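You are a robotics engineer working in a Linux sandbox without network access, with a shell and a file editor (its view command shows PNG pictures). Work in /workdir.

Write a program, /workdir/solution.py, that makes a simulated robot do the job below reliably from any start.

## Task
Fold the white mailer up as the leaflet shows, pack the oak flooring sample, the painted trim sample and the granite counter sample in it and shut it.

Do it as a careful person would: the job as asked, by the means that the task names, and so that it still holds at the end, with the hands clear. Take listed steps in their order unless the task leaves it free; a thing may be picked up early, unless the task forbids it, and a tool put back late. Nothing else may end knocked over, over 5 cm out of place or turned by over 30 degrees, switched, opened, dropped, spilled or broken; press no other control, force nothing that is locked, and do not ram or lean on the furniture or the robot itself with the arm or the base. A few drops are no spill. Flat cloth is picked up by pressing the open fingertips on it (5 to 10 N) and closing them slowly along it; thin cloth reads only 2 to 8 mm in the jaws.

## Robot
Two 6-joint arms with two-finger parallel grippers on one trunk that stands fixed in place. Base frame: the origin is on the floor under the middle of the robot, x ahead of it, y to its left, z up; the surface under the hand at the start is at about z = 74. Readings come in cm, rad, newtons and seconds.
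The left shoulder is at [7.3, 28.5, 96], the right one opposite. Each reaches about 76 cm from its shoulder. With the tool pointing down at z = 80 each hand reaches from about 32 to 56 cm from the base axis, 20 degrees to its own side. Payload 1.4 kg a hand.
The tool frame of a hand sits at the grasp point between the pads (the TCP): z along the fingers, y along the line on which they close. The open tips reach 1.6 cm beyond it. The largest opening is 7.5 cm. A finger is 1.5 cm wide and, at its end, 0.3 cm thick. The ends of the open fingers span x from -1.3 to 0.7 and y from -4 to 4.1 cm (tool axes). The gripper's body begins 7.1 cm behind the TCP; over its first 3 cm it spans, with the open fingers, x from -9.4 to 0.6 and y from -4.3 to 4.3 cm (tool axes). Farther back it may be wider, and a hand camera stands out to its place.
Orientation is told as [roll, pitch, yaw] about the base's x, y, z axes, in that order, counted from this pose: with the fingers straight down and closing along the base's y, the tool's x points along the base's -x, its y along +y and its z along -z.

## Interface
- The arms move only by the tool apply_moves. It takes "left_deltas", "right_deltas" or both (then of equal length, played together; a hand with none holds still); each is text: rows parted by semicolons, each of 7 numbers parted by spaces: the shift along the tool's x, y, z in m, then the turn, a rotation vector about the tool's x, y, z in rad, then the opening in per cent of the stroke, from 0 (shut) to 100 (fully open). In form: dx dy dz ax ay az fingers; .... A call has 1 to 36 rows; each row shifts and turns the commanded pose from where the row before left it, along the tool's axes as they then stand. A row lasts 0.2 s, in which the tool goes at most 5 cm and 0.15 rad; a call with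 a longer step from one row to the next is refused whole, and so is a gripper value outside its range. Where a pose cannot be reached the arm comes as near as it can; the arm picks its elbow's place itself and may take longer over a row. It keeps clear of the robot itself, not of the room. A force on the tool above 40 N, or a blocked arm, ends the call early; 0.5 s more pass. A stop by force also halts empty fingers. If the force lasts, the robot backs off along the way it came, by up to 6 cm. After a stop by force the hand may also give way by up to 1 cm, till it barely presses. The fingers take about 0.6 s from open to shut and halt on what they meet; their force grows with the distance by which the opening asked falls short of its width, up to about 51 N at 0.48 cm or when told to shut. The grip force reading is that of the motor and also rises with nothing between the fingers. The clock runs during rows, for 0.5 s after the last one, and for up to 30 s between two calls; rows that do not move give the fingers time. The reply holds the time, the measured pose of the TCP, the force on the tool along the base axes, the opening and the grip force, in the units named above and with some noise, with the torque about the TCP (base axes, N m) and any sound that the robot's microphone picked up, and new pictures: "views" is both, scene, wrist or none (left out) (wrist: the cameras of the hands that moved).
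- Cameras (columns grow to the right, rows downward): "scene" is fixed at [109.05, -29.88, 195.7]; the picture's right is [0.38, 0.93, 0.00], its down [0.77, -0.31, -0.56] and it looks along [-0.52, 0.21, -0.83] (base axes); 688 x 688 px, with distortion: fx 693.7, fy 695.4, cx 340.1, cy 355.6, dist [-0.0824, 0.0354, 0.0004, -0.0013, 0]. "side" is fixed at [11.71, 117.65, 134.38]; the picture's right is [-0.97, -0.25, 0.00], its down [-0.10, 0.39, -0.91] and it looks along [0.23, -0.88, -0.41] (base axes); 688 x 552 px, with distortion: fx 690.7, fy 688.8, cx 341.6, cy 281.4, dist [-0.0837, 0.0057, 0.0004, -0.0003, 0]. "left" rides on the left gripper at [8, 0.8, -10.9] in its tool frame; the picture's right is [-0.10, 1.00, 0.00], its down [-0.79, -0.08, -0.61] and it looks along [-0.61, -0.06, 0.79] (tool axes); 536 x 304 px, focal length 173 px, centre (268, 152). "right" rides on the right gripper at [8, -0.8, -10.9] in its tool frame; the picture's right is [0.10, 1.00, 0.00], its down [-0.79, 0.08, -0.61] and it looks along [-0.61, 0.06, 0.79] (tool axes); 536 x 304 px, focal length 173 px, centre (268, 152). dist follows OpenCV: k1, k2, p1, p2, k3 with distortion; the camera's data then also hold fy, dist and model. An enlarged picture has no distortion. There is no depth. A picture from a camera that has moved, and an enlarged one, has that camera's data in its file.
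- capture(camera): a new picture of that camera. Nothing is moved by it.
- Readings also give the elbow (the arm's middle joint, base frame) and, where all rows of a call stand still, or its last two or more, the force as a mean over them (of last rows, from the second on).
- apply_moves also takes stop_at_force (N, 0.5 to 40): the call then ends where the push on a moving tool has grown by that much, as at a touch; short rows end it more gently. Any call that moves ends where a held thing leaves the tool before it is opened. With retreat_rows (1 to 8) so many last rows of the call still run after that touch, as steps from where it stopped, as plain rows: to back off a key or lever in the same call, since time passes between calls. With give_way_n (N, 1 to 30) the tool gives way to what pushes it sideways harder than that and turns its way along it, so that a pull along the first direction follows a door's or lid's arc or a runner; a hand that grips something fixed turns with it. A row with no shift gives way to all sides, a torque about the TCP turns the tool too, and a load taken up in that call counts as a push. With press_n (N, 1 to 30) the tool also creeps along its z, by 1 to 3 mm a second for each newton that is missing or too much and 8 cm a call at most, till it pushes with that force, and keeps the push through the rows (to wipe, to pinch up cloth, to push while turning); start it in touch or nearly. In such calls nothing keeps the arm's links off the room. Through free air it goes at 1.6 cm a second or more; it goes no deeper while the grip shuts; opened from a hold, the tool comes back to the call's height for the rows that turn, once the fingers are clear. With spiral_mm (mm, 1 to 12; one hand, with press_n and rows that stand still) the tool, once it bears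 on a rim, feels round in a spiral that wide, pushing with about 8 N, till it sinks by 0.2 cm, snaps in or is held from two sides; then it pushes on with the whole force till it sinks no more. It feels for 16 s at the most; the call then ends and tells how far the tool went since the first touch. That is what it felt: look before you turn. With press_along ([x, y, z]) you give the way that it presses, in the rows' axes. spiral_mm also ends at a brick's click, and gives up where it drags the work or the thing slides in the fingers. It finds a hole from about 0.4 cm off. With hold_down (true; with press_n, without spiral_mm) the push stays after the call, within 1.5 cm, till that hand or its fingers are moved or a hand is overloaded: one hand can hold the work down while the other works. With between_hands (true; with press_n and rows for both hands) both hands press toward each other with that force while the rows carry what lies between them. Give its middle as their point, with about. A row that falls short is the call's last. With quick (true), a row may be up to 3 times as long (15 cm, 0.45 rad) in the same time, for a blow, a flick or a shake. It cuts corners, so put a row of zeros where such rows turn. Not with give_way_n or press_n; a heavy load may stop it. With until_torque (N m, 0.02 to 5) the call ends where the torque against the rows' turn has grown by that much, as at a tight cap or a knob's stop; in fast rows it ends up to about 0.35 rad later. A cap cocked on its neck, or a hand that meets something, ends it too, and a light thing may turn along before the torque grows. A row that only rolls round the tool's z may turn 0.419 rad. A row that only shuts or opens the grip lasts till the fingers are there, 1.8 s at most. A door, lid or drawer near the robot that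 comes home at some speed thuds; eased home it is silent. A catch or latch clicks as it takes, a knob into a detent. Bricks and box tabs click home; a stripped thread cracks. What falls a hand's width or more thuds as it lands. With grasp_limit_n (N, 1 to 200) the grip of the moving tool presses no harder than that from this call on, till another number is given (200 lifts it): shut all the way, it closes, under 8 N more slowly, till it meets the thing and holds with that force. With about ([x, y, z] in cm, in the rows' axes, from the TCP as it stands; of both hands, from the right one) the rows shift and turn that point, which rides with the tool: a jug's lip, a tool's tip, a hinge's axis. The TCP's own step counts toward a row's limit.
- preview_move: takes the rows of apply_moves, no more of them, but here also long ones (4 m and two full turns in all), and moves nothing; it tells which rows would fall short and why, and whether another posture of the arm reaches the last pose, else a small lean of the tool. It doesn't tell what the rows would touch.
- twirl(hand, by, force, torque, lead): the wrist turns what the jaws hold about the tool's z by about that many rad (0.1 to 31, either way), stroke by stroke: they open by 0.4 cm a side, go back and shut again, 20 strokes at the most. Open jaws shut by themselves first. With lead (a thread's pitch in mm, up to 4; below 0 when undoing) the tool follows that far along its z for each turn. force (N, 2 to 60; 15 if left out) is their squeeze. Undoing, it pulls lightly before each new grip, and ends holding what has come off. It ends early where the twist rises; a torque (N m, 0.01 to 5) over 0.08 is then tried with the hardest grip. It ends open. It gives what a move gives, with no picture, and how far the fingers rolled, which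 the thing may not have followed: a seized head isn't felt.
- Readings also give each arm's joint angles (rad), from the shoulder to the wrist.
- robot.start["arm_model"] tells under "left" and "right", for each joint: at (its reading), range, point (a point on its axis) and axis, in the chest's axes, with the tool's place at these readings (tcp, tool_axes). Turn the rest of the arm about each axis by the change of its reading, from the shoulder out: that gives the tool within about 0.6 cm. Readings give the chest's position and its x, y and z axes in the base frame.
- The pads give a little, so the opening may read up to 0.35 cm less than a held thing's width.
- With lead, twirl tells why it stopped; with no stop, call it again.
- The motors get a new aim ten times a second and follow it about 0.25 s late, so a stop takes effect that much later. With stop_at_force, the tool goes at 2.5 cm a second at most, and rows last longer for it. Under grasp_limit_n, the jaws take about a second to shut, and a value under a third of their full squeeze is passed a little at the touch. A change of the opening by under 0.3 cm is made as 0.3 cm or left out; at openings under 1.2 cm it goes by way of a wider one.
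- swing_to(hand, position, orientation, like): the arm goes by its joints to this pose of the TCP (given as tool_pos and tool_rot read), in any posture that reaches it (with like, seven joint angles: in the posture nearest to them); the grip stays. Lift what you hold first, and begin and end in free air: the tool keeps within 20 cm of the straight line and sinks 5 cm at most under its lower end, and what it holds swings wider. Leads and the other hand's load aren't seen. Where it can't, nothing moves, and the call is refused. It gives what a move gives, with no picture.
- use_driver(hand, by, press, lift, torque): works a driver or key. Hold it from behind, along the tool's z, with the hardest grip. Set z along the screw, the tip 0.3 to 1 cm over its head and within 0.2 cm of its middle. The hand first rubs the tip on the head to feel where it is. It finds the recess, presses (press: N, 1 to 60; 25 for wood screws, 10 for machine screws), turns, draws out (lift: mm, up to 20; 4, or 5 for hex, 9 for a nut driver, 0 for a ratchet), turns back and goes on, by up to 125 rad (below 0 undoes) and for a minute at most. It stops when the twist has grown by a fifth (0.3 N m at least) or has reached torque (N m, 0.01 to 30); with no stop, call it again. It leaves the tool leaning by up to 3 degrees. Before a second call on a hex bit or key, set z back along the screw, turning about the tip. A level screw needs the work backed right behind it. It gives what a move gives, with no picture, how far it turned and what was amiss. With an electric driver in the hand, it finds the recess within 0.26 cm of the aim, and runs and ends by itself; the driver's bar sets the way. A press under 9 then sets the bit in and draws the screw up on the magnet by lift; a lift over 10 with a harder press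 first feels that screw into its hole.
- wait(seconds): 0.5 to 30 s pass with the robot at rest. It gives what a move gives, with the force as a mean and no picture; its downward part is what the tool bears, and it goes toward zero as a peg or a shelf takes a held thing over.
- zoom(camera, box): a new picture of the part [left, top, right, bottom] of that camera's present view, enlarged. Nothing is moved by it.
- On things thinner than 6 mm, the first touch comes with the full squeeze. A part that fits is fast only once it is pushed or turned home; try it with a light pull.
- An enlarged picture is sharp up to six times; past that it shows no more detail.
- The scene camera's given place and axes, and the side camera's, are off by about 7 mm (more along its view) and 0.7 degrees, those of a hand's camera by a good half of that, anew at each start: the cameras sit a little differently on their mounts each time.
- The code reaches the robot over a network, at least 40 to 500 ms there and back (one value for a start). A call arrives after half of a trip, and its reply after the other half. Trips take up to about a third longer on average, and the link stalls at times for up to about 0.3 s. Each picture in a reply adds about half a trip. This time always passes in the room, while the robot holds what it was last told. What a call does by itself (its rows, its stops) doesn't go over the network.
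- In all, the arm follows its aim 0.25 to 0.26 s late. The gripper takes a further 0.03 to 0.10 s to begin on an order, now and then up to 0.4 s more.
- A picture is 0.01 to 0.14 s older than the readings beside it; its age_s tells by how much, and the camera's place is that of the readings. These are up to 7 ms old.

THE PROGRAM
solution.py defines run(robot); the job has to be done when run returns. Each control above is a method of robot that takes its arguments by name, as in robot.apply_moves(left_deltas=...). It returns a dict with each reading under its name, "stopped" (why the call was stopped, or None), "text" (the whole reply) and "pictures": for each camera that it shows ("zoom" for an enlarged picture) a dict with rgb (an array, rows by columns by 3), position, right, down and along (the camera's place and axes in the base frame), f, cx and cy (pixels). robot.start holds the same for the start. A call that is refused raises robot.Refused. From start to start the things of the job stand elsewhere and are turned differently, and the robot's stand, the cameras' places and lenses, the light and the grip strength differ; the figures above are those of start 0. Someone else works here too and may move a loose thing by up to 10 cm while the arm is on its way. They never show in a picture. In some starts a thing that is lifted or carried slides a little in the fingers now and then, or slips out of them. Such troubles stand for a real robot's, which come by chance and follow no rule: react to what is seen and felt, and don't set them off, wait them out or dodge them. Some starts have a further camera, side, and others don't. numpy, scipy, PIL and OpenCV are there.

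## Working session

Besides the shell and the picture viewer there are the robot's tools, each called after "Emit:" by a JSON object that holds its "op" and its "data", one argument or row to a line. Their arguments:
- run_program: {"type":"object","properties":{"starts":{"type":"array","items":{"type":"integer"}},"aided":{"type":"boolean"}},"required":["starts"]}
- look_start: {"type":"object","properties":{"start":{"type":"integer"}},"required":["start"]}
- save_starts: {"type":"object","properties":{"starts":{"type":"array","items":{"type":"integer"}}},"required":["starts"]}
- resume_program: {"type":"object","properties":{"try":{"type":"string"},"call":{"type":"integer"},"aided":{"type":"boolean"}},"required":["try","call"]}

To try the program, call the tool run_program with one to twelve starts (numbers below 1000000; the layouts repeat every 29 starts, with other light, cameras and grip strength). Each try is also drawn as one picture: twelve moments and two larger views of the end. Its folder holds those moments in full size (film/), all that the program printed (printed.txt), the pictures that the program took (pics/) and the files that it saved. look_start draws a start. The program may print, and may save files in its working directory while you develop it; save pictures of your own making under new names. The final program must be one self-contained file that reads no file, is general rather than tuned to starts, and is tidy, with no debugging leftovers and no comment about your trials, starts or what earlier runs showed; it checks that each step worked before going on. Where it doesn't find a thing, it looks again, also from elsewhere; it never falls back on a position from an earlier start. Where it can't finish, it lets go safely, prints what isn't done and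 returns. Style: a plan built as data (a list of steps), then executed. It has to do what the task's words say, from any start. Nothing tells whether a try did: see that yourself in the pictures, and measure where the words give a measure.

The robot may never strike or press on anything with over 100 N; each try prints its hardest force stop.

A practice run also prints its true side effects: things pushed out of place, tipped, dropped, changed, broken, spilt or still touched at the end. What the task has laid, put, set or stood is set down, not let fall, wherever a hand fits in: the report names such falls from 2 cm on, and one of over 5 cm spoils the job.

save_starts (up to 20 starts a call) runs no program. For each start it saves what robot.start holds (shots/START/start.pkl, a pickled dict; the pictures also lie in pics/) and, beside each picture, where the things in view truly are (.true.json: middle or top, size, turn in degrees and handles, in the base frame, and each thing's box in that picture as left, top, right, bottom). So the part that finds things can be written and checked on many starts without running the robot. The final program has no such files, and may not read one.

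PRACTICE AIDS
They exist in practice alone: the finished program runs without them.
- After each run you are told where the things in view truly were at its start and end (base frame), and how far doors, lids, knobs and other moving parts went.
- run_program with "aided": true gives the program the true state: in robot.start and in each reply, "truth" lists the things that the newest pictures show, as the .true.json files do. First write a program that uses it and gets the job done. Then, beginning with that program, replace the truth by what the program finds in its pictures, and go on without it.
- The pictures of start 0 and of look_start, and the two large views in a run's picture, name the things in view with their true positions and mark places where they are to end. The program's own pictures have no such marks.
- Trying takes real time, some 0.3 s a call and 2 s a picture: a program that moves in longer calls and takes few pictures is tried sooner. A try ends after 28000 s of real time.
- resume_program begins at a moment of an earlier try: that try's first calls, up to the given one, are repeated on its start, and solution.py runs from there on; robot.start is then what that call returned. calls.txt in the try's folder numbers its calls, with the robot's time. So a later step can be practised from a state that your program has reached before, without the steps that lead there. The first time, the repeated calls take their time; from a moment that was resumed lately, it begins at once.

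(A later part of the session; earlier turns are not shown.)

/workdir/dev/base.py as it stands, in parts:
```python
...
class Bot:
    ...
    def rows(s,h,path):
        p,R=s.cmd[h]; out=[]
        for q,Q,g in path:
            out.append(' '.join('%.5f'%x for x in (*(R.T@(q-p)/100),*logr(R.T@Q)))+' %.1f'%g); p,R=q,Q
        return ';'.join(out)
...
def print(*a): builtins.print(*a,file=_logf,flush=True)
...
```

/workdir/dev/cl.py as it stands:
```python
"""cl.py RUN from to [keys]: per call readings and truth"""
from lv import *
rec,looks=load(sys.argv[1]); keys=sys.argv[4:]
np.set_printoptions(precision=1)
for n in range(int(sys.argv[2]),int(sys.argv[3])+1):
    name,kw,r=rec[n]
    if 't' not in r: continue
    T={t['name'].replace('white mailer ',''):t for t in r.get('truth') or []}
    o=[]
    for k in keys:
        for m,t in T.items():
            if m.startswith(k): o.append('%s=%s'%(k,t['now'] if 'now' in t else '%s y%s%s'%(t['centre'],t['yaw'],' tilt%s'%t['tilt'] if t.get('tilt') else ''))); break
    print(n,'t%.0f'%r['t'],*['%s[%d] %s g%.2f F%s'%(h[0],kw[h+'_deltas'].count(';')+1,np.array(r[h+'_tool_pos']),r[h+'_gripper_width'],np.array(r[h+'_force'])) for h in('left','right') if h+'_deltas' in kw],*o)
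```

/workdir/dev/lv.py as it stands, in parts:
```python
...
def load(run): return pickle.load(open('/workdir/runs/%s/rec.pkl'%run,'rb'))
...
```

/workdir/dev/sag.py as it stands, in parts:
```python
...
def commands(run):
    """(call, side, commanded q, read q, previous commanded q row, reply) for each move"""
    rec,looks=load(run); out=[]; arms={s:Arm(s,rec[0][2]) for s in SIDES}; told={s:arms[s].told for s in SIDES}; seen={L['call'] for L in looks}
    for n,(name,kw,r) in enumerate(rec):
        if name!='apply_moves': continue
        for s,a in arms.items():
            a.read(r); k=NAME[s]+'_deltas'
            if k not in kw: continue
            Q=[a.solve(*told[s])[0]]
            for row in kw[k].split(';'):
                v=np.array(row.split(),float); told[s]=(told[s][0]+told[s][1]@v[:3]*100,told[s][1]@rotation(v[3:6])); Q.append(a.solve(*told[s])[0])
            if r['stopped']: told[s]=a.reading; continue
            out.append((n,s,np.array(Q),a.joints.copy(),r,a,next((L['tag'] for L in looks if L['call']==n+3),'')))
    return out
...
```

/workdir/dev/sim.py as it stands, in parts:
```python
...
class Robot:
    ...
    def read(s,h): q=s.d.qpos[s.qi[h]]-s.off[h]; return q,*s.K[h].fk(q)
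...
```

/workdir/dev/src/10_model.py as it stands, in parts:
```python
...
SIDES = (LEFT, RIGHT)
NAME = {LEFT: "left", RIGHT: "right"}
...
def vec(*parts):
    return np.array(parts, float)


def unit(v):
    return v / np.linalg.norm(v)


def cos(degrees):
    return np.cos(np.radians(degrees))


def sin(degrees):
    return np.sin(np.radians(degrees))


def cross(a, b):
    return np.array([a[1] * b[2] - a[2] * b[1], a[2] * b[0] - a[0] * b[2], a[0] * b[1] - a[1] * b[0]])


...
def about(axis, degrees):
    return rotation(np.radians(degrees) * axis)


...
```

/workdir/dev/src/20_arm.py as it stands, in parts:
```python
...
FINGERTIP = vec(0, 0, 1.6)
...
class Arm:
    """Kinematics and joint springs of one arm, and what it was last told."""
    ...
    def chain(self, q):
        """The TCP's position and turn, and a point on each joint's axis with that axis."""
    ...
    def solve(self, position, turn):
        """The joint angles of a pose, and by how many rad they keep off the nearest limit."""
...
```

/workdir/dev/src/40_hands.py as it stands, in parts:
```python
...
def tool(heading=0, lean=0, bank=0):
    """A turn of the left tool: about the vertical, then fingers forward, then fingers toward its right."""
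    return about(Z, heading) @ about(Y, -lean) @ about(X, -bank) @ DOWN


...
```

```bash
cd /workdir/dev; sed -i "s/            if k not in kw: continue/            if r['stopped'] and k not in kw: told[s]=a.reading\n            if k not in kw: continue/" sag.py; python3 sag.py 038_start0 -1 0 0 | tail -9 | cut -c1-110; echo; python3 sag.py 038_start11 -1 0 0 | cut -c1-110;  python3 sag.py 038_start11 1 0 0 | cut -c1-110 | tail -22; python3 - <<'E'
from lv import *
rec,_=load('038_start0'); print(rec[187][1].keys(), rec[187][2]['text'][:1500])
E
```

```text
204 reach<raise_ [-0.4, 0.71, 1.94, 0.66, -0.92, -0.38] err [ 1.2  0.2 -1.2  2.2  1.5 -1.1] last [ 0.2  1.9  0
254 find_sample< [-0.29, 0.64, 1.69, 0.42, -0.2, -0.35] err [ 1.3  0.9 -2.1  1.6  1.  -1.1] last [ 0.1  0.7  0
259 pack         [0.09, 0.4, 2.17, 0.48, -0.43, -1.44] err [ 0.8  1.5 -1.2  1.7  0.5 -1.1] last [ 1.6 -0.5  0.
268 find_sample< [-0.62, 0.1, 2.55, 0.17, -0.29, -0.55] err [ 1.3  0.7 -2.1  2.1  1.2 -0.7] last [ 0.3  2.3  0
273 pack         [0.06, 0.47, 1.98, 0.6, -0.43, -1.56] err [ 0.7  1.1 -0.5  1.5  0.6 -0.6] last [ 1.4  1.4 -2.
281 reach<hold_l [-0.2, 0.66, 1.66, 0.69, -1.24, -1.53] err [ 1.2  1.6 -3.2  4.7  1.  -2.6] last [0. 0. 0. 0. 
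298 reach<hold_l [-0.18, 0.77, 1.51, 0.88, -1.24, -1.63] err [ 1.1  1.6 -3.1  4.3  1.  -2.2] last [ 0.2  1.9  
315 reach<hold_l [-0.19, 0.69, 1.68, 0.7, -1.24, -1.51] err [ 1.   1.7 -3.4  5.3  1.1 -3.2] last [ 0.2  2.   1
332 reach<hold_l [-0.19, 0.62, 1.82, 0.54, -1.25, -1.42] err [ 1.1  1.3 -2.2  3.1  1.  -2. ] last [ 0.2  2.2  

1 survey<choos [-0.19, 0.1, 1.6, 1.26, -0.04, -0.19] err [-0.1 -0.9  1.6 -0.8  1.  -0.2] last [0. 0. 0. 0. 0. 
5 survey<choos [0.5, 0.22, 1.51, 1.42, -0.02, 0.54] err [ 0.4 -0.6  1.3 -0.7  0.7  0.3] last [0. 0. 0. 0. 0. 0
9 find_sample< [0.06, 1.1, 0.93, 0.26, -0.04, 0.01] err [-0.2  0.2 -0.9  0.9  0.3 -0.6] last [0. 0. 0. 0. 0. 0
14 find_sample< [-0.04, 0.41, 2.14, -0.27, -0.04, 0.04] err [-0.3  0.7  0.6 -0.9 -0.  -0.9] last [ 0.  -1.6 -0
18 survey<find_ [-0.21, 0.06, 1.62, 1.27, -0.1, -0.15] err [ 0.8 -0.2  0.8 -0.7  1.2  0.8] last [0. 0. 0. 0. 0
22 survey<find_ [0.49, 0.22, 1.53, 1.4, -0.03, 0.54] err [ 0.3 -0.   1.2 -1.5  0.5  0.2] last [0. 0. 0. 0. 0. 
26 find_sample< [0.05, 1.08, 0.94, 0.26, -0.04, 0.01] err [-0.  -0.4  0.5  0.1  0.5 -0.4] last [-0.  0. -0.  0
31 find_sample< [-0.04, 0.41, 2.13, -0.26, -0.04, 0.04] err [ 0.2  0.7  0.5 -0.8  0.6 -0.4] last [-0.  -1.6 -0
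35 survey<find_ [-0.21, 0.06, 1.61, 1.27, -0.1, -0.15] err [ 0.9  0.3  0.4 -0.7  1.2  0.5] last [0. 0. 0. 0. 0
39 survey<find_ [0.49, 0.21, 1.54, 1.4, -0.03, 0.55] err [ 0.3 -0.   1.4 -1.8  0.4  0.3] last [0. 0. 0. 0. 0. 
43 find_sample< [0.05, 1.08, 0.94, 0.27, -0.04, 0.02] err [ 0.2 -0.4  0.7 -0.2  0.7 -0.4] last [0. 0. 0. 0. 0.
48 find_sample< [-0.04, 0.41, 2.14, -0.26, -0.05, 0.04] err [ 0.3  0.7  0.8 -1.3  0.6 -0.4] last [ 0.  -1.6 -0
52 survey<find_ [-0.22, 0.06, 1.61, 1.27, -0.1, -0.15] err [ 0.8 -0.5  1.8 -1.5  0.9  0.5] last [0. 0. 0. 0. 0
56 survey<find_ [0.5, 0.22, 1.52, 1.41, -0.03, 0.55] err [ 0.1  0.3  0.5 -1.1  0.5 -0.1] last [-0.  0. -0.  0.
60 find_sample< [0.06, 1.07, 0.95, 0.25, -0.04, 0.02] err [ 0.4  0.4 -1.   0.7  0.7 -0.1] last [0. 0. 0. 0. 0.
69 find_sample< [0.07, 1.06, 0.98, 0.25, -0.05, 0.05] err [-0.3  0.8 -1.2  2.4  0.3 -0.3] last [0. 0. 0. 0. 0.
73 find_sample< [0.05, 0.84, 1.33, 0.16, -0.04, 0.05] err [ 0.3  1.6 -1.8  3.5  0.1 -0. ] last [0. 0. 0. 0. 0.
77 find_sample< [-0.03, 0.45, 2.0, -0.13, -0.04, 0.05] err [ 0.4  0.7 -0.9  2.9  0.5  0. ] last [ 0.  -1.4 -0.
81 reach<slide_ [0.38, 0.56, 1.94, 0.44, -0.14, -0.5] err [-0.1 -0.4 -1.1  3.8 -0.7  0.4] last [ 0.   2.8  1.4
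89 reach<slide_ [0.48, 0.57, 1.94, 0.43, -0.12, -0.53] err [ 0.  -0.2 -1.2  3.6 -1.3 -0.1] last [-0.   2.8  1.
97 reach<arrive [0.46, 0.78, 1.6, 0.53, -0.23, 0.4] err [-0.   0.3 -1.4  3.2 -0.7  0.1] last [-0.   2.4  1.3 -
124 reach<arrive [0.29, 0.88, 1.39, 0.76, -0.18, 0.39] err [ 0.  -0.  -1.   3.2 -0.9 -0.1] last [ 0.   2.7  2.
134 reach<arrive [0.16, 0.6, 1.79, 0.39, -0.41, 0.26] err [-0.1  0.  -1.5  3.7  0.2  0.3] last [ 0.   2.3  0.8
142 reach<arrive [0.1, 0.54, 1.99, 0.53, -0.21, 0.19] err [ 0.  -1.  -0.2  3.4 -0.1 -0. ] last [-0.   3.9  2. 
151 reach<arrive [-0.13, 0.59, 1.86, 0.7, -0.63, -0.05] err [-0.  -0.2 -1.4  4.   1.  -0. ] last [ 0.   2.4  1
162 reach<arrive [0.44, 0.83, 1.56, 0.49, -0.39, 0.4] err [-0.3 -0.2 -1.1  3.7 -1.2  0. ] last [0. 0. 0. 0. 0.
179 reach<fold_f [0.42, 0.08, 2.4, 0.32, -0.79, -0.99] err [ 0.   0.2 -2.3  4.6 -0.7  0.3] last [0. 0. 0. 0. 0
187 reach<hold_f [0.58, 0.19, 2.27, 0.15, -0.56, -0.74] err [-0.1 -0.7 -1.4  4.3 -1.5  0.8] last [0. 0. 0. 0. 
211 reach<take_b [0.47, 0.79, 1.28, 0.97, 0.05, 0.59] err [ 0.1  0.8 -1.9  3.1 -1.1 -0. ] last [0. 0. 0. 0. 0.
256 reach<raise_ [-0.27, 0.6, 2.18, 0.33, -0.88, -0.11] err [ 0.  -1.6  0.3  3.6  1.3  0.1] last [-0.   2.1  0
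306 find_sample< [0.07, 0.86, 1.29, 0.85, 0.42, 1.35] err [ 0.2  0.5 -1.   3.6 -0.2  0.2] last [ 0.   0.4  1.2
311 pack         [0.22, 0.41, 2.16, 0.41, -0.47, -1.3] err [-0.2 -0.6 -0.8  3.7 -0.3  0.4] last [ 0.8  0.4 -0.
320 find_sample< [-0.04, 0.54, 1.82, 0.56, 0.38, 1.18] err [ 0.2  0.1 -1.2  3.8 -0.1 -0.3] last [-0.   0.6  1.
325 pack         [0.23, 0.42, 2.18, 0.39, -0.47, -1.28] err [-0.1 -0.6 -0.4  4.2  0.1  0.4] last [ 1.   0.6 -1
333 reach<hold_l [-0.06, 0.5, 2.04, 0.12, -1.26, -1.09] err [ 0.1 -0.6 -0.9  4.   0.5  0. ] last [0. 0. 0. 0. 
377 reach<lower_ [-0.17, 0.39, 2.18, 0.46, -1.25, -1.47] err [ 0.4 -1.  -0.4  3.5  1.1  0.6] last [0. 0. 0. 0.
397 reach<shut_l [0.22, 0.05, 2.15, 0.69, -0.11, -0.26] err [ 0.2 -0.8  0.4 -0.1 -0.   0.2] last [ 0.   1.4  3
22 survey<find_ [-0.48, 0.23, 1.52, 1.46, 0.01, -0.52] err [-0.1 -0.6  1.  -0.7  0.6  0.1] last [0. 0. 0. 0. 0
35 survey<find_ [0.24, 0.1, 1.6, 1.32, 0.07, 0.21] err [ 0.2  0.6 -0.4  0.1 -0.4  0.1] last [0. 0. 0. 0. 0. 0.
39 survey<find_ [-0.48, 0.24, 1.5, 1.47, 0.01, -0.52] err [ 0.1 -0.4 -0.1  0.1  0.4  0.1] last [0. 0. 0. 0. 0.
52 survey<find_ [0.25, 0.1, 1.61, 1.31, 0.08, 0.22] err [-0.2  0.3 -0.5  0.7 -0.6 -0.6] last [0. 0. 0. 0. 0. 0
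56 survey<find_ [-0.47, 0.24, 1.5, 1.46, 0.02, -0.51] err [-0.2 -0.8  1.1 -0.8  0.3 -0. ] last [0. 0. 0. 0. 0.
81 reach<slide_ [-0.47, 0.88, 1.39, 0.82, 0.19, 0.84] err [ 0.2 -0.4 -0.1  0.4 -0.1  0.2] last [-0.   2.1  1.5
89 reach<slide_ [-0.46, 0.67, 1.77, 0.62, 0.13, 0.68] err [-0.5 -0.3 -0.3  0.6 -0.3 -0.4] last [-0.   2.7  1.4
97 reach<arrive [-0.27, 1.01, 1.15, 0.99, 0.23, -0.27] err [-0.1 -0.7  0.2  0.4 -0.3  0.1] last [0. 0. 0. 0. 0
107 reach<arrive [-0.15, 0.74, 1.55, 0.64, 0.45, -0.13] err [ 0.3  0.2 -0.6  0.4 -0.3  0.4] last [-0.   2.1  0
115 reach<arrive [-0.09, 0.67, 1.76, 0.76, 0.22, -0.07] err [ 0.2 -0.3 -0.1  0.3  0.2  0.2] last [-0.1  3.6  1
124 reach<arrive [-0.45, 0.88, 1.41, 0.77, 0.27, -0.26] err [ 0.2 -0.3 -0.2  0.4 -0.1  0.4] last [0. 0. 0. 0. 
162 reach<arrive [-0.64, 0.29, 2.2, 0.41, 0.46, 0.89] err [ 0.1  0.3 -0.5  0.3 -0.3  0. ] last [-0.   4.   3.2
193 reach<fold_f [-0.3, 0.22, 2.21, 0.7, 0.84, 1.32] err [-0.2  0.6 -0.9  0.3 -0.3  0.2] last [0. 0. 0. 0. 0. 
201 reach<take_b [-0.42, 1.03, 0.89, 1.19, -0.02, -0.38] err [ 0.   0.4 -1.5  1.   0.2  0.4] last [-0.   0.6  
226 reach<raise_ [0.28, 0.76, 1.88, 0.64, 0.89, 0.26] err [ 0.  -0.2  0.   0.3 -0.2  0. ] last [-0.   1.8  0.2
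292 find_sample< [0.21, 0.92, 1.18, 0.74, 0.3, 0.59] err [-0.   0.1 -1.   1.3 -0.4  0.2] last [-0.   0.4  1.2 
297 pack         [-0.15, 0.44, 2.14, 0.53, 0.47, 1.36] err [ 0.4  0.9 -0.6  0.4 -0.4  0.3] last [-2.8 -1.9  3.
333 reach<hold_l [0.11, 0.77, 1.64, 1.09, 1.3, 1.81] err [-0.  -0.3 -0.2  0.1 -0.5 -0.2] last [-0.   2.2  1.1 
347 reach<fold_t [-0.01, 0.41, 1.67, 0.67, 1.2, 1.07] err [ 0.   0.8 -0.2  0.5  0.4  0.9] last [0. 0. 0. 0. 0.
367 reach<pinch_ [0.14, 0.56, 1.94, 0.41, 1.22, 1.25] err [-0.1 -0.2 -0.3  0.4  0.2  0.2] last [-0.   2.5  1.2
377 reach<lower_ [0.02, 0.4, 1.96, 0.29, 1.17, 0.1] err [ 0.1  0.3 -0.4  0.9  0.1  0.5] last [0. 0. 0. 0. 0. 0
397 reach<shut_l [-0.12, 0.05, 2.15, 0.78, 0.1, 0.36] err [ 0.2 -0.5 -0.2  0.3  0.5  0.2] last [0. 0. 0. 0. 0.
dict_keys(['left_deltas']) t: 288.8
left_tool_pos: [37.28, 3.56, 78.01]
left_tool_rot: [0.003, -0.773, 0.044]
left_force: [-0.6, 0.8, -0.7]
left_wrist_torque: [-0.59, -0.12, -0.15]
left_gripper_width: 2.11
left_gripper_force: 32.6
left_joint angles: [0.867, 0.531, 0.0, 2.157, -0.084, 2.159, 0.747]
left_elbow: [16.0, 18.31, 118.78]
right_tool_pos: [38.06, -15.01, 78.49]
right_tool_rot: [-0.04, -0.831, 0.002]
right_force: [1.6, -2.7, 0.2]
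right_wrist_torque: [0.38, 0.03, -0.01]
right_gripper_width: 0.22
right_gripper_force: 50.6
right_joint angles: [0.602, 0.347, 0.0, 2.548, -0.469, 2.037, 0.44]
right_elbow: [15.1, -23.79, 120.81]
left joints allow a turn about the tool's z of: [2.967, -1.222]
chest position: [-0.01, -0.01, 95.99]
chest axes: [[1.0, 0.0, 0.0], [0.0, 1.0, 0.0], [0.0, 0.0, 1.0]]
stopped in row 1 (left hand): the held thing left the tool; the commanded pose is now the measured one
```

```bash
cd /workdir/dev; cat > sag2.py <<'E'
from sag import *
slack=Arm.FRICTION/Arm.STIFFNESS
D=[]
for run in sys.argv[1:]:
    rec,_=load(run); first=min([n for n,(a,b,r) in enumerate(rec) if r.get('stopped')]+[999])
    C=commands(run)
    for side in SIDES:
        lead=np.zeros(6); rows=[]
        for n,s,Q,q,r,a,tag in C:
            if s!=side or n>=first: continue
            for d in np.diff(Q,axis=0): lead=np.clip(lead+d,-slack,slack)
            if tag.startswith(('reach','survey','find_s','lift','fold_back','slide','raise')) and np.linalg.norm(r[NAME[s]+'_force'])<7.5:
                p,R,pts,ax=a.chain(q); m=[(0.9,(pts[1]+pts[2])/2),(0.8,pts[2]),(0.7,pts[3]),(0.4,pts[4]),(0.8,p-10*R[:,2])]
                g=[sum(np.cross(ax[j],c-pts[j])@(-Z)*9.8*w for k,(w,c) in enumerate(m) if k>=j-1) for j in range(6)]
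                rows.append((np.degrees(q-Q[-1]),lead/slack,np.array(g)))
        e,l,g=map(np.array,zip(*rows)); out=[]
        for j in range(6):
            A=np.c_[l[:,j],np.ones(len(e))]; c=np.linalg.lstsq(A,e[:,j],rcond=None)[0]; out.append('%.2f/%.2f/%.2f'%(-c[0],c[1],(e[:,j]-A@c).std()))
        print(run[4:],side,len(e),*out)
        res=e+l*np.degrees(slack); D.append(res)
for gain in(0,.15,.3,.5,.8):
    E=[]
    for res in D:
        t=np.zeros(6)
        for x in res: E.append(x-t); t=t+gain*(x-t)
    print(gain,np.sqrt((np.array(E)**2).mean(0)))
E
python3 sag2.py 038_start{0,3,10,11,14,25}
```

```text
start0 1 18 0.15/-0.19/0.18 0.56/0.12/0.40 0.13/-0.52/0.58 0.38/1.06/0.41 0.20/-0.71/0.32 0.24/0.21/0.29
start0 -1 19 0.06/-0.02/0.16 0.32/0.14/0.31 0.17/0.00/0.37 0.23/-0.08/0.29 0.17/-0.37/0.47 0.24/0.05/0.22
start3 1 29 0.09/-0.17/0.17 0.29/0.11/0.20 0.30/0.35/0.32 0.17/-0.70/0.50 0.18/0.23/0.22 0.24/-0.28/0.41
start3 -1 30 0.12/-0.10/0.21 0.32/-0.17/0.25 0.21/0.25/0.39 0.15/-0.46/0.48 0.12/-0.29/0.28 0.16/0.12/0.35
start10 1 24 0.17/-0.10/0.20 0.33/-0.09/0.24 0.15/-0.26/0.31 0.21/-0.29/0.40 0.21/-0.06/0.29 0.29/-0.07/0.31
start10 -1 26 0.02/0.10/0.22 0.29/-0.59/0.23 0.19/0.49/0.37 0.25/-0.23/0.48 0.10/-0.13/0.27 0.15/-0.29/0.34
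start11 1 8 0.08/-0.06/0.18 0.57/-0.02/0.16 0.50/0.01/0.39 0.30/0.02/0.40 0.47/-0.01/0.10 0.20/-0.11/0.20
start11 -1 15 0.12/0.27/0.33 0.23/0.06/0.44 0.34/0.34/0.77 0.62/-0.47/0.48 0.11/0.61/0.30 0.11/-0.05/0.45
start14 1 22 0.10/-0.04/0.20 0.39/-0.19/0.28 0.14/0.10/0.27 0.29/-0.09/0.35 0.23/-0.37/0.25 0.20/0.21/0.29
start14 -1 29 0.04/-0.00/0.18 0.37/0.71/0.31 0.14/-0.19/0.38 0.26/0.45/0.75 0.26/0.42/0.32 0.02/-0.16/0.56
start25 1 23 0.18/0.05/0.13 0.37/0.14/0.33 0.17/0.12/0.39 0.21/-0.32/0.31 0.16/0.33/0.21 0.25/0.15/0.23
start25 -1 27 0.05/-0.03/0.17 0.50/0.53/0.38 0.35/0.07/0.58 0.38/-0.64/0.43 0.19/0.89/0.28 0.16/-0.02/0.30
0 [0.27 0.52 0.63 0.75 0.61 0.45]
0.15 [0.26 0.42 0.61 0.57 0.49 0.4 ]
0.3 [0.26 0.42 0.63 0.57 0.5  0.4 ]
0.5 [0.27 0.44 0.68 0.6  0.53 0.41]
0.8 [0.3  0.5  0.76 0.66 0.6  0.44]
```

```bash
cd /workdir/dev; for s in 11 25 14 3; do echo "-- $s"; sed -n '/== fold the tuck/,$p' ../runs/038_start$s/log.txt | grep -v "stops so far: 1, the hardest at 40 N$" | cut -c1-150; done;  python3 cl.py 038_start11 355 374 white lid tuck "left lid" "right lid"
```

```text
-- 11
== fold the tuck call 332 t476
  L67 c336 t480 reach<hold_lid q0.78 [38.2  0.4 -1. ] d [ 0.1 -1.3 -2. ]
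  L68 c340 t484 hold_lid<fold_tuck q0.75 [38.5  0.1 -0.3] d [-0.  -1.1 -2.3]
  L69 c346 t494 carry<fold_tuck q0.78 [38.5  0.3 -3.2] d [ 0.1 -1.2 -1.2] rw=171(172)
  L70 c350 t496 reach<fold_tuck q0.82 [38.6  0.4 -2.7] d [ 0.3 -1.1 -0.7]
  L71 c361 t513 fold_tuck q0.83 [38.9  0.7 -6.1] d [ 0.2 -1.2 -1.1] tuck=82(81)
== fold the wings call 361 t513
  TROUBLE the wing is not in the jaws @ fold_wings>pinch_wing>note_hold call 362 | l tip [ 5.3  5.  11.8] gap 0.00 F [ 3.5  0.1 -1.1] | r tip [ 4.7  5
  L72 c366 t521 back_off q0.67 [37.6  0.5 -0. ] d [ 0.3 -1.  -1. ] lw=1(26)
== fold the wings attempt 1 call 366 t521
  L73 c370 t524 reach<pinch_wing q0.83 [37.5  0.5 -0.4] d [ 0.2 -1.  -1.4]
  L74 c376 t535 fold_wings q0.75 [37.7  0.4  0.2] d [ 0.2 -1.  -0.8] lw=99(99) row=90(90) rw=100(104)
== shut the lid call 376 t535
  L75 c380 t539 reach<lower_lid q0.62 [37.7  0.4  1.4] d [ 0.2 -1.   0.4]
  L76 c385 t544 lower_lid<shut_lid q0.67 [37.7  0.3  1.9] d [ 0.4 -1.  -0.1] lid=30(31) tuck=113(114)
     call 386 stops so far: 1, the hardest at 40 N|stopped in row 5 (left hand): the held thing left the tool; the commanded pose is now the measured 
  L77 c390 t548 lower_lid<shut_lid q0.73 [38.   0.1  0.8] d [ 0.3 -1.2 -1.2] lid=51(53)
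  L78 c394 t551 lower_lid<shut_lid q0.66 [38.   0.3  0.6] d [ 0.3 -1.  -1.4] lid=71(73) tuck=124(110)
  L79 c400 t562 reach<shut_lid q0.72 [38.2  0.2  0.5] d [ 0.5 -1.1 -1.5] bw=93 lid=85 tuck=89
END t562 calls 400
-- 25
== fold the tuck call 261 t371
  L52 c265 t375 reach<hold_lid q0.69 [37.5  0.5  1.5] d [ 0.2 -0.4 -0.5]
  L53 c269 t379 hold_lid<fold_tuck q0.70 [37.6  0.5  1.9] d [ 0.2 -0.2 -0.1]
  L54 c275 t389 carry<fold_tuck q0.82 [37.6  0.4 -1.7] d [ 0.2 -0.3 -0.7] rw=171(172)
  L55 c279 t391 reach<fold_tuck q0.82 [37.6  0.4 -1.7] d [ 0.1 -0.3 -0.7]
  L56 c290 t409 fold_tuck q0.79 [38.1 -0.  -5. ] d [ 0.1 -0.2  0. ] tuck=86(85)
== fold the wings call 290 t409
  L57 c296 t420 fold_wings q0.72 [38.2 -0.4 -5.8] d [ 0.1 -0.2 -0.8] lw=106(99) rw=100(104)
== shut the lid call 296 t420
  L58 c300 t425 reach<lower_lid q0.69 [38.3 -0.4 -5.7] d [ 0.2 -0.2 -0.7] low=96(90) lw=98(99) rwt=80(89)
  L59 c305 t430 lower_lid<shut_lid q0.75 [38.1 -0.4 -4.3] d [ 0.2 -0.3 -0.3] lid=27(27) tuck=110(114)
     call 306 stopped in row 5 (left hand): the held thing left the tool; the commanded pose is now the measured one
  L60 c310 t435 lower_lid<shut_lid q0.70 [38.3 -0.4 -4.7] d [ 0.2 -0.2 -0.7] lid=53(53) tuck=115(108)
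  L61 c314 t437 lower_lid<shut_lid q0.65 [38.3 -0.4 -4.4] d [ 0.2 -0.2 -0.4] lid=74(74) tuck=123(110)
  L62 c320 t448 reach<shut_lid q0.76 [38.3 -0.3 -3.9] d [ 0.2 -0.1  0.1] lid=85 tuck=89
END t448 calls 320
-- 14
== fold the tuck call 291 t440
  L54 c295 t445 reach<hold_lid q0.69 [37.7  0.6  2.1] d [-0.4 -1.2 -0.9]
  L55 c299 t449 hold_lid<fold_tuck q0.79 [37.8  0.4  3.4] d [-0.3 -1.  -0.6]
  L56 c305 t459 carry<fold_tuck q0.77 [37.7  0.6 -3.2] d [-0.4 -1.  -1.2] rw=172(172)
  L57 c309 t461 reach<fold_tuck q0.84 [37.8  0.7 -3. ] d [-0.3 -0.9 -1. ]
  L58 c320 t480 fold_tuck q0.85 [38.2  0.1 -4.1] d [-0.3 -1.1 -1.1] tuck=88(87)
== fold the wings call 320 t480
  L59 c326 t492 fold_wings q0.74 [37.8  0.2 -3.2] d [-0.3 -0.9 -1.2] lw=91(99) rw=99(104)
== shut the lid call 326 t492
  L60 c330 t496 reach<lower_lid q0.70 [37.8  0.2 -3.1] d [-0.3 -0.9 -1.1]
     call 332 stopped in row 6 (left hand): the held thing left the tool; the commanded pose is now the measured one
  L61 c336 t503 lower_lid<shut_lid q0.79 [37.6  0.2 -1.5] d [-0.3 -0.8 -1.5] lid=26(27) tuck=107(114)
  L62 c340 t506 lower_lid<shut_lid q0.80 [37.4  0.3 -2.3] d [-0.3 -0.8 -1.3] lid=55(56) tuck=115(114)
  L63 c344 t508 lower_lid<shut_lid q0.75 [37.4  0.3 -1.8] d [-0.3 -0.8 -0.8] lid=68(70)
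  L64 c350 t520 reach<shut_lid q0.81 [37.6  0.1 -2.1] d [-0.4 -0.9 -1.1] lid=85 tuck=90
END t520 calls 350
-- 3
== fold the tuck call 308 t497
  L58 c312 t501 reach<hold_lid q0.76 [38.1 -0.1  1. ] d [-0.6 -0.  -1. ]
  L59 c316 t506 hold_lid<fold_tuck q0.76 [38.1 -0.6  1.3] d [-0.5 -0.5 -0.7]
  L60 c322 t516 carry<fold_tuck q0.82 [38.   0.1 -2.7] d [-0.6 -0.4 -0.7] rw=172(172)
  L61 c326 t519 reach<fold_tuck q0.81 [38.   0.  -2.7] d [-0.6 -0.6 -0.7] row=92(90)
  L62 c337 t539 fold_tuck q0.84 [38.7  0.6 -5.9] d [-0.5 -0.6 -0.9] tuck=86(84)
== fold the wings call 337 t539
  L63 c343 t551 fold_wings q0.74 [38.4  0.  -3.3] d [-0.6 -0.6 -1.3] lw=93(100) rw=101(104)
== shut the lid call 343 t551
  L64 c347 t558 reach<lower_lid q0.75 [38.4 -0.1 -3.2] d [-0.6 -0.7 -1.2]
     call 349 stopped in row 6 (left hand): the held thing left the tool; the commanded pose is now the measured one
  L65 c353 t567 lower_lid<shut_lid q0.76 [38.4 -0.2  0.7] d [-0.6 -0.5 -1.3] lid=32(31) tuck=107(111)
     call 354 stopped in row 5 (left hand): the held thing left the tool; the commanded pose is now the measured one
  L66 c358 t571 lower_lid<shut_lid q0.68 [38.6 -0.2  0.5] d [-0.6 -0.5 -1.5] lid=56(56) tuck=115(109) lw=99(100)
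  L67 c362 t574 lower_lid<shut_lid q0.72 [38.7 -0.2  0.9] d [-0.5 -0.5 -1.1] lid=70(71) tuck=125(112)
  L68 c368 t586 reach<shut_lid q0.80 [38.8 -0.1  1. ] d [-0.5 -0.4 -1. ] lid=87 tuck=87
END t586 calls 368
355 t503 l[2] [43.1  7.  90.4] g6.60 F[-4.9  0.8  3.8] r[2] [42.8 -5.6 86.8] g0.59 F[ 1.7 -2.6  0.8] white=[38.3, 1.4, 74.2] y-92.0 lid=0.3 tuck=114.8 left lid=-0.7 right lid=172.0
356 t504 l[2] [43.9  7.2 89.7] g6.63 F[-6.5  0.2  2.7] r[2] [42.6 -5.4 86.9] g0.59 F[ 2.7 -2.   0.2] white=[38.1, 1.7, 74.2] y-94.0 tilt1 lid=0.4 tuck=126.4 left lid=-0.7 right lid=172.0
357 t510 l[23] [43.5  7.6 90. ] g2.39 F[-1.   0.3  2.1] r[23] [42.6 -5.4 86.9] g0.62 F[ 1.3 -0.5  1.2] white=[38.6, 1.9, 74.3] y-95.0 tilt1 lid=3.0 tuck=141.8 left lid=-0.7 right lid=172.0
358 t513 l[15] [47.9 21.  86. ] g2.82 F[-5.1 -4.1  1.6] white=[38.7, 1.9, 74.1] y-95.0 lid=0.6 tuck=81.2 left lid=-0.7 right lid=172.0
362 t519 l[21] [45.   8.  86.2] g0.00 F[ 3.5  0.1 -1.1] white=[37.6, 1.4, 74.1] y-89.0 lid=-0.4 tuck=81.1 left lid=26.1 right lid=172.0
363 t521 l[6] [45.7 12.6 92.7] g2.51 F[ 0.4  0.  -1.9] white=[37.3, 1.5, 74.1] y-89.0 lid=-0.6 tuck=81.1 left lid=26.0 right lid=172.0
367 t524 l[6] [45.7 21.  85.8] g0.99 F[1.1 1.  2.5] white=[37.3, 1.5, 74.1] y-89.0 lid=-0.8 tuck=81.1 left lid=26.0 right lid=172.0
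371 t529 l[21] [42.7  8.2 85.6] g0.71 F[-0.3  2.5 -0.2] white=[37.3, 1.5, 74.1] y-90.0 lid=-0.7 tuck=80.7 left lid=172.0 right lid=172.0
372 t533 white=[37.3, 1.5, 74.1] y-89.0 lid=-0.6 tuck=80.7 left lid=172.0 right lid=172.0
373 t535 l[6] [41.6 19.6 86.5] g5.95 F[-3.3 -2.8  0.5] r[6] [ 40.6 -16.4  87. ] g6.04 F[-1.2  1.8 -1.3] white=[37.5, 1.4, 74.1] y-89.0 left lid=99.3 right lid=103.6
```

```bash
cd /workdir/dev; sed -n 19,98p sim.py | grep -n -E "w1|w2|fore|cam|rail" | cut -c1-420; for s in 25 3; do a=$(grep "== pack the oak" ../runs/038_start$s/log.txt | sed 's/.*call \([0-9]*\).*/\1/'); python3 cl.py 038_start$s $((a+10)) $((a+44)) white lid tuck oak pain gran | grep -v "g7\." | cut -c1-250; done
```

```text
17:            hand=G(k+'rail',boxv(-9.4,.6,-4.3,4.3,-7.8,-5.65),D,A%.2)+G(k+'barrel',cyl((-4.43,0,-7.8),(-4.43,0,-13.5),2.9),D,A%.25)+G(k+'motor',boxv(-9.4,-7.3,-1.4,1.4,-11,-7.8),D,A%.03)
18:            hand+=G(k+'mast',boxv(-1.6,8.4,-.45+.4*SIDE[h],.45+.4*SIDE[h],-12.6,-11.7),D,A%.01)+G(k+'cam',boxv(-1,1,-1,1,-1,1)@rv([0,.66,0])+[8.65,.85*SIDE[h],-11.75],D,A%.02)
22:              '<body pos="%s" gravcomp="1">'%S([0,0,Kin.L1])+J(2,'0 1 0')+G(k+'fore',cyl((-6,0,2),e,2.7),(200,200,205),A%.8)+G(k+'elb',cyl((0,-3.5,0),(0,3.5,0),3.4),D,A%.2)+
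23:              '<body pos="%s" gravcomp="1">'%S(e)+J(3,'0 1 0')+G(k+'w1',cyl((0,-3.3,0),(0,3.3,0),3),D,A%.3)+G(k+'w2',cyl((2.9,0,Kin.L3),(7,0,Kin.L3),3),D,A%.1)+G(k+'w3',boxv(2,5,-2,2,0,Kin.L3),D,A%.1)+
230 t311 l[10] [37.9  1.9 85. ] g5.33 F[-4.5  4.7 -0.9] white=[37.9, 0.3, 74.1] y-89.0 lid=-1.2 tuck=-0.0 oak=[37.7, 1.3, 83.9] y92.0 tilt3 pain=[52.7, -32.2, 74.8] y8.0 gran=[39.1, -33.8, 74.8] y121.0
231 t313 l[8] [37.9  1.8 76.4] g5.33 F[2.1 0.4 4.3] white=[37.9, 0.7, 74.1] y-89.0 oak=[37.9, 1.2, 75.4] y92.0 tilt3 pain=[52.7, -32.2, 74.8] y8.0 gran=[39.1, -33.8, 74.8] y121.0
232 t316 l[12] [38.   1.8 87.4] g5.92 F[ 0.  -0.5 -1.4] white=[37.5, 0.9, 74.1] y-88.0 lid=-1.5 tuck=-1.3 oak=[37.9, 1.5, 75.1] y92.0 pain=[52.7, -32.2, 74.8] y8.0 gran=[39.1, -33.8, 74.8] y121.0
233 t318 l[7] [36.3 21.5 87. ] g5.92 F[ 0.2 -0.4 -0.1] white=[37.5, 0.9, 74.1] y-88.0 oak=[37.9, 1.5, 75.1] y92.0 pain=[52.7, -32.2, 74.8] y8.0 gran=[39.1, -33.8, 74.8] y121.0
239 t327 r[10] [ 51.7 -32.6  75.6] g5.33 F[-0.8 -0.2  2.1] white=[37.5, 0.9, 74.1] y-88.0 lid=-1.5 oak=[37.9, 1.5, 75.1] y92.0 pain=[52.7, -32.4, 74.8] y7.0 gran=[39.1, -33.8, 74.8] y121.0
240 t333 r[23] [ 36.9 -20.4  77.8] g5.33 F[ 1.2 -0.3 -0.6] white=[37.5, 0.9, 74.1] y-88.0 oak=[37.9, 1.5, 75.1] y92.0 pain=[36.6, -19.6, 77.0] y94.0 tilt2 gran=[39.1, -33.8, 74.8] y121.0
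244 t336 r[10] [37.3 -0.1 83.9] g5.30 F[-3.1 -2.3 -0.7] white=[37.5, 0.9, 74.1] y-88.0 lid=-1.5 oak=[37.9, 1.5, 75.1] y92.0 pain=[36.9, 0.8, 82.9] y94.0 tilt1 gran=[39.1, -33.8, 74.8] y121.0
245 t338 r[7] [38.1  0.5 77.6] g5.30 F[0.3 0.5 6.9] white=[37.6, 0.9, 74.1] y-88.0 oak=[37.9, 1.5, 75.1] y92.0 pain=[37.8, 1.4, 76.7] y94.0 tilt1 gran=[39.1, -33.8, 74.8] y121.0
246 t341 r[11] [37.4 -0.2 86.5] g5.92 F[ 0.2  0.3 -3.1] white=[37.3, 0.9, 74.1] y-88.0 lid=-0.8 tuck=-1.4 oak=[37.6, 1.4, 75.1] y90.0 pain=[37.0, 1.2, 76.7] y90.0 gran=[39.1, -33.8, 74.8] y121.0
247 t343 r[7] [ 37.  -20.3  86.6] g5.92 F[4.  0.9 0. ] white=[37.3, 0.9, 74.1] y-88.0 oak=[37.6, 1.4, 75.1] y90.0 pain=[37.0, 1.2, 76.7] y90.0 gran=[39.1, -33.8, 74.8] y121.0
253 t354 r[10] [ 38.4 -33.7  75.7] g4.96 F[-0.2  1.2  2.3] white=[37.3, 0.9, 74.1] y-88.0 oak=[37.6, 1.4, 75.1] y90.0 pain=[37.0, 1.2, 76.7] y90.0 gran=[38.8, -34.0, 74.8] y120.0
254 t361 r[31] [ 36.8 -20.4  77.9] g4.96 F[-0.6 -0.1 -1.6] white=[37.3, 0.9, 74.1] y-88.0 oak=[37.6, 1.4, 75.1] y90.0 pain=[37.0, 1.2, 76.7] y90.0 gran=[36.6, -20.3, 77.0] y-88.0 tilt2
258 t364 r[10] [36.6 -0.4 84. ] g4.96 F[-5.4 -5.3 -2.2] white=[37.3, 0.9, 74.1] y-88.0 lid=-0.8 oak=[37.6, 1.4, 75.1] y90.0 pain=[37.0, 1.2, 76.7] y90.0 gran=[36.4, -0.4, 82.9] y-87.0 tilt3
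259 t366 r[6] [39.2  1.3 80.6] g4.96 F[0.9 0.9 2.3] white=[37.3, 0.9, 74.4] y-88.0 tilt3 lid=-4.4 oak=[37.7, 1.4, 75.4] y91.0 tilt3 pain=[37.2, 1.2, 77.0] y90.0 tilt3 gran=[39.1, 1.5, 79.7] y-88.0 tilt5
260 t369 r[10] [37.1 -0.3 86.6] g5.46 F[-0.5  0.  -1.6] white=[37.3, 0.9, 74.1] y-88.0 lid=-0.8 tuck=-1.3 oak=[37.6, 1.4, 75.1] y90.0 pain=[36.6, 0.8, 76.7] y88.0 gran=[36.8, 0.0, 78.3] y-89.0
261 t371 r[7] [ 36.5 -20.2  86.8] g5.46 F[ 3.7  1.6 -1.6] white=[37.3, 0.9, 74.1] y-88.0 oak=[37.6, 1.4, 75.1] y90.0 pain=[36.6, 0.8, 76.7] y88.0 gran=[36.8, 0.0, 78.3] y-89.0
262 t375 l[17] [42.5 17.7 85.6] g5.02 F[0.2 0.1 1.1] r[17] [ 45.9 -18.7  85.7] g0.93 F[0.3 0.4 1.6] white=[37.3, 0.9, 74.1] y-88.0 oak=[37.6, 1.4, 75.1] y90.0 pain=[36.6, 0.8, 76.7] y88.0 gran=[36.8, 0.0, 78.3] y-89.0
276 t430 l[10] [38.5  0.5 84.6] g5.33 F[-4.5  3.4 -1.6] white=[38.7, -0.3, 74.1] y-90.0 lid=-1.1 oak=[38.6, -0.3, 83.5] y90.0 pain=[37.7, -40.0, 74.8] y-87.0 gran=[47.6, -32.7, 74.8] y-180.0
277 t432 l[8] [38.4  0.4 76.2] g5.33 F[ 1.2 -0.1  7.2] white=[38.6, -0.1, 74.1] y-90.0 oak=[38.6, -0.2, 75.1] y90.0 pain=[37.7, -40.0, 74.8] y-87.0 gran=[47.6, -32.7, 74.8] y-180.0
278 t436 l[12] [38.7  0.3 87.2] g5.95 F[-0.1 -0.2 -2. ] white=[38.4, 0.1, 74.1] y-90.0 lid=-1.5 tuck=-1.3 oak=[38.9, -0.1, 75.1] y90.0 pain=[37.7, -40.0, 74.8] y-87.0 gran=[47.6, -32.7, 74.8] y-180.0
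279 t438 l[7] [37.3 20.2 86.9] g5.95 F[ 4.1 -1.2  0.6] white=[38.4, 0.1, 74.1] y-90.0 oak=[38.9, -0.1, 75.1] y90.0 pain=[37.7, -40.0, 74.8] y-87.0 gran=[47.6, -32.7, 74.8] y-180.0
285 t450 r[10] [ 36.9 -39.5  75.8] g5.28 F[-0.8 -0.1  4.1] white=[38.4, 0.1, 74.1] y-90.0 lid=-1.5 tuck=-1.3 oak=[38.9, -0.1, 75.1] y90.0 pain=[37.2, -40.0, 74.8] y-89.0 gran=[47.6, -32.7, 74.8] y-180.0
286 t458 r[36] [ 37.8 -20.6  78.4] g5.28 F[-2.3 -0.8  0.4] white=[38.4, 0.1, 74.1] y-90.0 oak=[38.9, -0.1, 75.1] y90.0 pain=[37.7, -20.6, 77.2] y86.0 gran=[47.6, -32.7, 74.8] y-180.0
287 t459 r[1] [ 37.9 -20.1  78.3] g5.28 F[-6.4 -0.7  0.8] white=[38.4, 0.1, 74.1] y-90.0 oak=[38.9, -0.1, 75.1] y90.0 pain=[37.7, -19.9, 77.1] y91.0 tilt1 gran=[47.6, -32.7, 74.8] y-180.0
291 t463 r[10] [38.3  0.3 85.1] g5.28 F[-5.  -4.4  0. ] white=[38.4, 0.1, 74.1] y-90.0 lid=-1.5 oak=[38.9, -0.1, 75.1] y90.0 pain=[38.3, -0.1, 83.7] y91.0 tilt1 gran=[47.6, -32.7, 74.8] y-180.0
292 t466 r[7] [38.7  0.7 78.2] g5.28 F[ 1.1 -0.1  5.3] white=[38.5, 0.1, 74.1] y-89.0 oak=[38.9, -0.1, 75.1] y90.0 tilt1 pain=[38.9, 0.3, 76.8] y91.0 tilt2 gran=[47.6, -32.7, 74.8] y-180.0
293 t468 r[11] [38.5  0.3 87.5] g5.90 F[ 2.   1.7 -2.5] white=[38.4, 0.1, 74.1] y-90.0 lid=-0.9 tuck=-1.4 oak=[38.9, -0.1, 75.1] y90.0 pain=[38.4, 0.2, 76.7] y90.0 gran=[47.6, -32.7, 74.8] y-180.0
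294 t471 r[7] [ 37.8 -20.2  87.2] g5.90 F[2.4 0.8 0.6] white=[38.4, 0.1, 74.1] y-90.0 oak=[38.9, -0.1, 75.1] y90.0 pain=[38.4, 0.2, 76.7] y90.0 gran=[47.6, -32.7, 74.8] y-180.0
300 t481 r[10] [ 46.6 -33.   76. ] g4.97 F[ 0.2 -0.2  3.3] white=[38.4, 0.1, 74.1] y-90.0 oak=[38.9, -0.1, 75.1] y90.0 pain=[38.4, 0.2, 76.7] y90.0 gran=[47.6, -32.8, 74.8] y-179.0
301 t486 r[23] [ 37.5 -19.8  78.5] g4.97 F[-1.3  0.1 -1.4] white=[38.4, 0.1, 74.1] y-90.0 oak=[38.9, -0.1, 75.1] y90.0 pain=[38.4, 0.2, 76.7] y90.0 gran=[37.4, -19.4, 77.3] y-89.0 tilt1
305 t490 r[10] [37.9  0.4 84.8] g4.97 F[-0.1 -1.3 -1.9] white=[38.4, 0.1, 74.1] y-90.0 lid=-0.9 oak=[38.9, -0.1, 75.1] y90.0 pain=[38.4, 0.2, 76.7] y90.0 gran=[37.9, 0.4, 83.3] y-89.0
306 t492 r[6] [39.7  1.7 81.4] g4.97 F[-2.  -1.4  3.5] white=[38.4, 0.1, 74.3] y-90.0 tilt2 lid=-2.5 oak=[38.9, -0.1, 75.3] y90.0 tilt2 pain=[38.6, 0.2, 76.9] y90.0 tilt2 gran=[39.9, 1.9, 80.1] y-89.0 tilt6
307 t495 r[10] [38.2  0.5 87.6] g5.46 F[-0.1  0.5 -1.4] white=[38.7, -0.1, 74.1] y-88.0 lid=-1.2 tuck=-1.5 oak=[39.2, -0.2, 75.1] y91.0 pain=[38.7, 0.1, 76.7] y91.0 gran=[40.1, 1.9, 78.3] y-89.0
308 t497 r[7] [ 37.6 -19.9  87. ] g5.46 F[-2.4  1.8 -1. ] white=[38.7, -0.1, 74.1] y-88.0 oak=[39.2, -0.2, 75.1] y91.0 pain=[38.7, 0.1, 76.7] y91.0 gran=[40.1, 1.9, 78.3] y-89.0
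309 t501 l[17] [43.9 17.6 85.6] g4.89 F[ 1.5 -0.2  0.3] r[17] [ 46.4 -19.1  86.3] g0.91 F[ 1.1 -0.2  1.3] white=[38.7, -0.1, 74.1] y-88.0 oak=[39.2, -0.2, 75.1] y91.0 pain=[38.7, 0.1, 76.7] y91.0 gran=[40.1, 1.9, 78.3] y-89.0
```

```bash
cd /workdir/dev; cat > pk.py <<'E'
from vlib import *
exec(open('src/40_hands.py').read())
def arm(s): a=Arm.__new__(Arm); a.side,a.base=s,vec(6,30*s,96); return a
a=arm(1)
def test(box,lean,bank,tipx,h,w=5.4,ty=0):
    turn=about(Y,-bank)@tool(-90,lean); tip=vec(tipx,ty,h); pos=vec(*box,74)+tip-turn@FINGERTIP
    q,m=a.solve(pos,turn); p,R,pts,ax=a.chain(q); u=-ax[4]; v=unit(cross(u,Z)); t=cross(u,v)
    M=np.array([pts[4]+d*u+3*(cos(k)*v+sin(k)*t) for d in np.arange(0,7.1,.5) for k in range(0,360,10)])-vec(*box,74)
    M=M[M[:,2]<24.6]; motor=5.25-M[:,0].max() if len(M) else 9
    # fingers' outer faces against front and back walls
    F=np.array([(x,s*(w/2+np.interp(z,(-7.8,-5.65,-5.6,-4.5,1.6),(4.3-w/2,4.3-w/2,2.1,2.1,.3))),z) for s in(1,-1) for z in np.arange(-7.8,1.61,.1) for x in(.6,np.interp(z,(-4.5,1.6),(-9.4,-.6)))])@turn.T+pos-vec(*box,74)
    lo=F[F[:,2]<7.3]
    return motor,(lo[:,0].min()+5.25) if len(lo) else 9,5.25-F[:,0].max(),m
np.set_printoptions(precision=1)
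for lean in(25,32,40):
  for bank,tipx in((0,0),(8,.5),(12,.5),(12,1),(16,1),(16,1.5),(20,1.5)):
    print(lean,bank,tipx,*[vec(*test((38,0),lean,bank,tipx,h)[:3]) for h in(9.6,7,4.1,2.5,.9)])
E
python3 pk.py
```

```text
25 0 0 [9.  9.  0.4] [-0.9  2.1  0.4] [-1.9  1.1  0.4] [-1.9  0.6  0.4] [-1.9  0.5  0.4]
25 8 0.5 [9.  9.  0.7] [2.3 2.4 0.7] [0.3 0.9 0.7] [0.3 0.2 0.7] [0.3 0.1 0.7]
25 12 0.5 [9.  9.  1.2] [3.7 2.2 1.2] [1.7 0.5 1.2] [ 1.7 -0.2  1.2] [ 1.7 -0.2  1.2]
25 12 1 [9.  9.  0.7] [3.1 2.7 0.7] [1.2 1.  0.7] [1.2 0.3 0.7] [1.2 0.3 0.7]
25 16 1 [9.  9.  1.1] [4.4 2.5 1.1] [2.5 0.6 1.1] [ 2.5 -0.1  1.1] [ 2.5 -0.2  1.1]
25 16 1.5 [9.  9.  0.6] [3.9 3.  0.6] [2.  1.1 0.6] [2.  0.4 0.6] [2.  0.3 0.6]
25 20 1.5 [8.3 9.  0.8] [5.2 2.8 0.8] [3.4 0.6 0.8] [3.4 0.1 0.8] [ 3.4 -0.5  0.8]
32 0 0 [4.4 9.  0.4] [-1.1  2.   0.4] [-2.   1.   0.4] [-2.   0.5  0.4] [-2.   0.5  0.4]
32 8 0.5 [5.9 9.  0.7] [1.8 2.3 0.7] [0.2 0.8 0.7] [0.2 0.2 0.7] [0.2 0.2 0.7]
32 12 0.5 [6.7 9.  1.1] [3.3 2.1 1.1] [1.6 0.4 1.1] [ 1.6 -0.1  1.1] [ 1.6 -0.1  1.1]
32 12 1 [6.2 9.  0.6] [2.8 2.6 0.6] [1.  0.9 0.6] [1.  0.4 0.6] [1.  0.4 0.6]
32 16 1 [7. 9. 1.] [4.1 2.5 1. ] [2.4 0.4 1. ] [2.4 0.  1. ] [ 2.4 -0.1  1. ]
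32 16 1.5 [6.5 9.  0.5] [3.6 3.  0.5] [1.9 0.9 0.5] [1.9 0.5 0.5] [1.9 0.4 0.5]
32 20 1.5 [7.4 9.  0.8] [4.7 2.7 0.8] [3.2 0.5 0.8] [3.2 0.3 0.8] [ 3.2 -0.3  0.8]
40 0 0 [2.4 9.  0.5] [-1.8  2.   0.5] [-2.   0.9  0.5] [-2.   0.5  0.5] [-2.   0.5  0.5]
40 8 0.5 [4.4 9.  0.6] [1.  2.2 0.6] [0.1 0.6 0.6] [0.1 0.3 0.6] [0.1 0.3 0.6]
40 12 0.5 [5.4 9.  0.9] [2.4 2.1 0.9] [1.4 0.2 0.9] [ 1.4 -0.   0.9] [ 1.4 -0.   0.9]
40 12 1 [4.9 9.  0.4] [1.9 2.6 0.4] [0.8 0.7 0.4] [0.8 0.5 0.4] [0.8 0.5 0.4]
40 16 1 [5.8 9.  0.8] [3.1 2.4 0.8] [2.1 0.3 0.8] [2.1 0.2 0.8] [ 2.1 -0.   0.8]
40 16 1.5 [5.3 9.  0.3] [2.6 2.9 0.3] [1.6 0.8 0.3] [1.6 0.7 0.3] [1.6 0.5 0.3]
40 20 1.5 [6.2 9.  0.7] [3.8 2.6 0.7] [2.9 0.5 0.7] [2.9 0.4 0.7] [ 2.9 -0.2  0.7]
```

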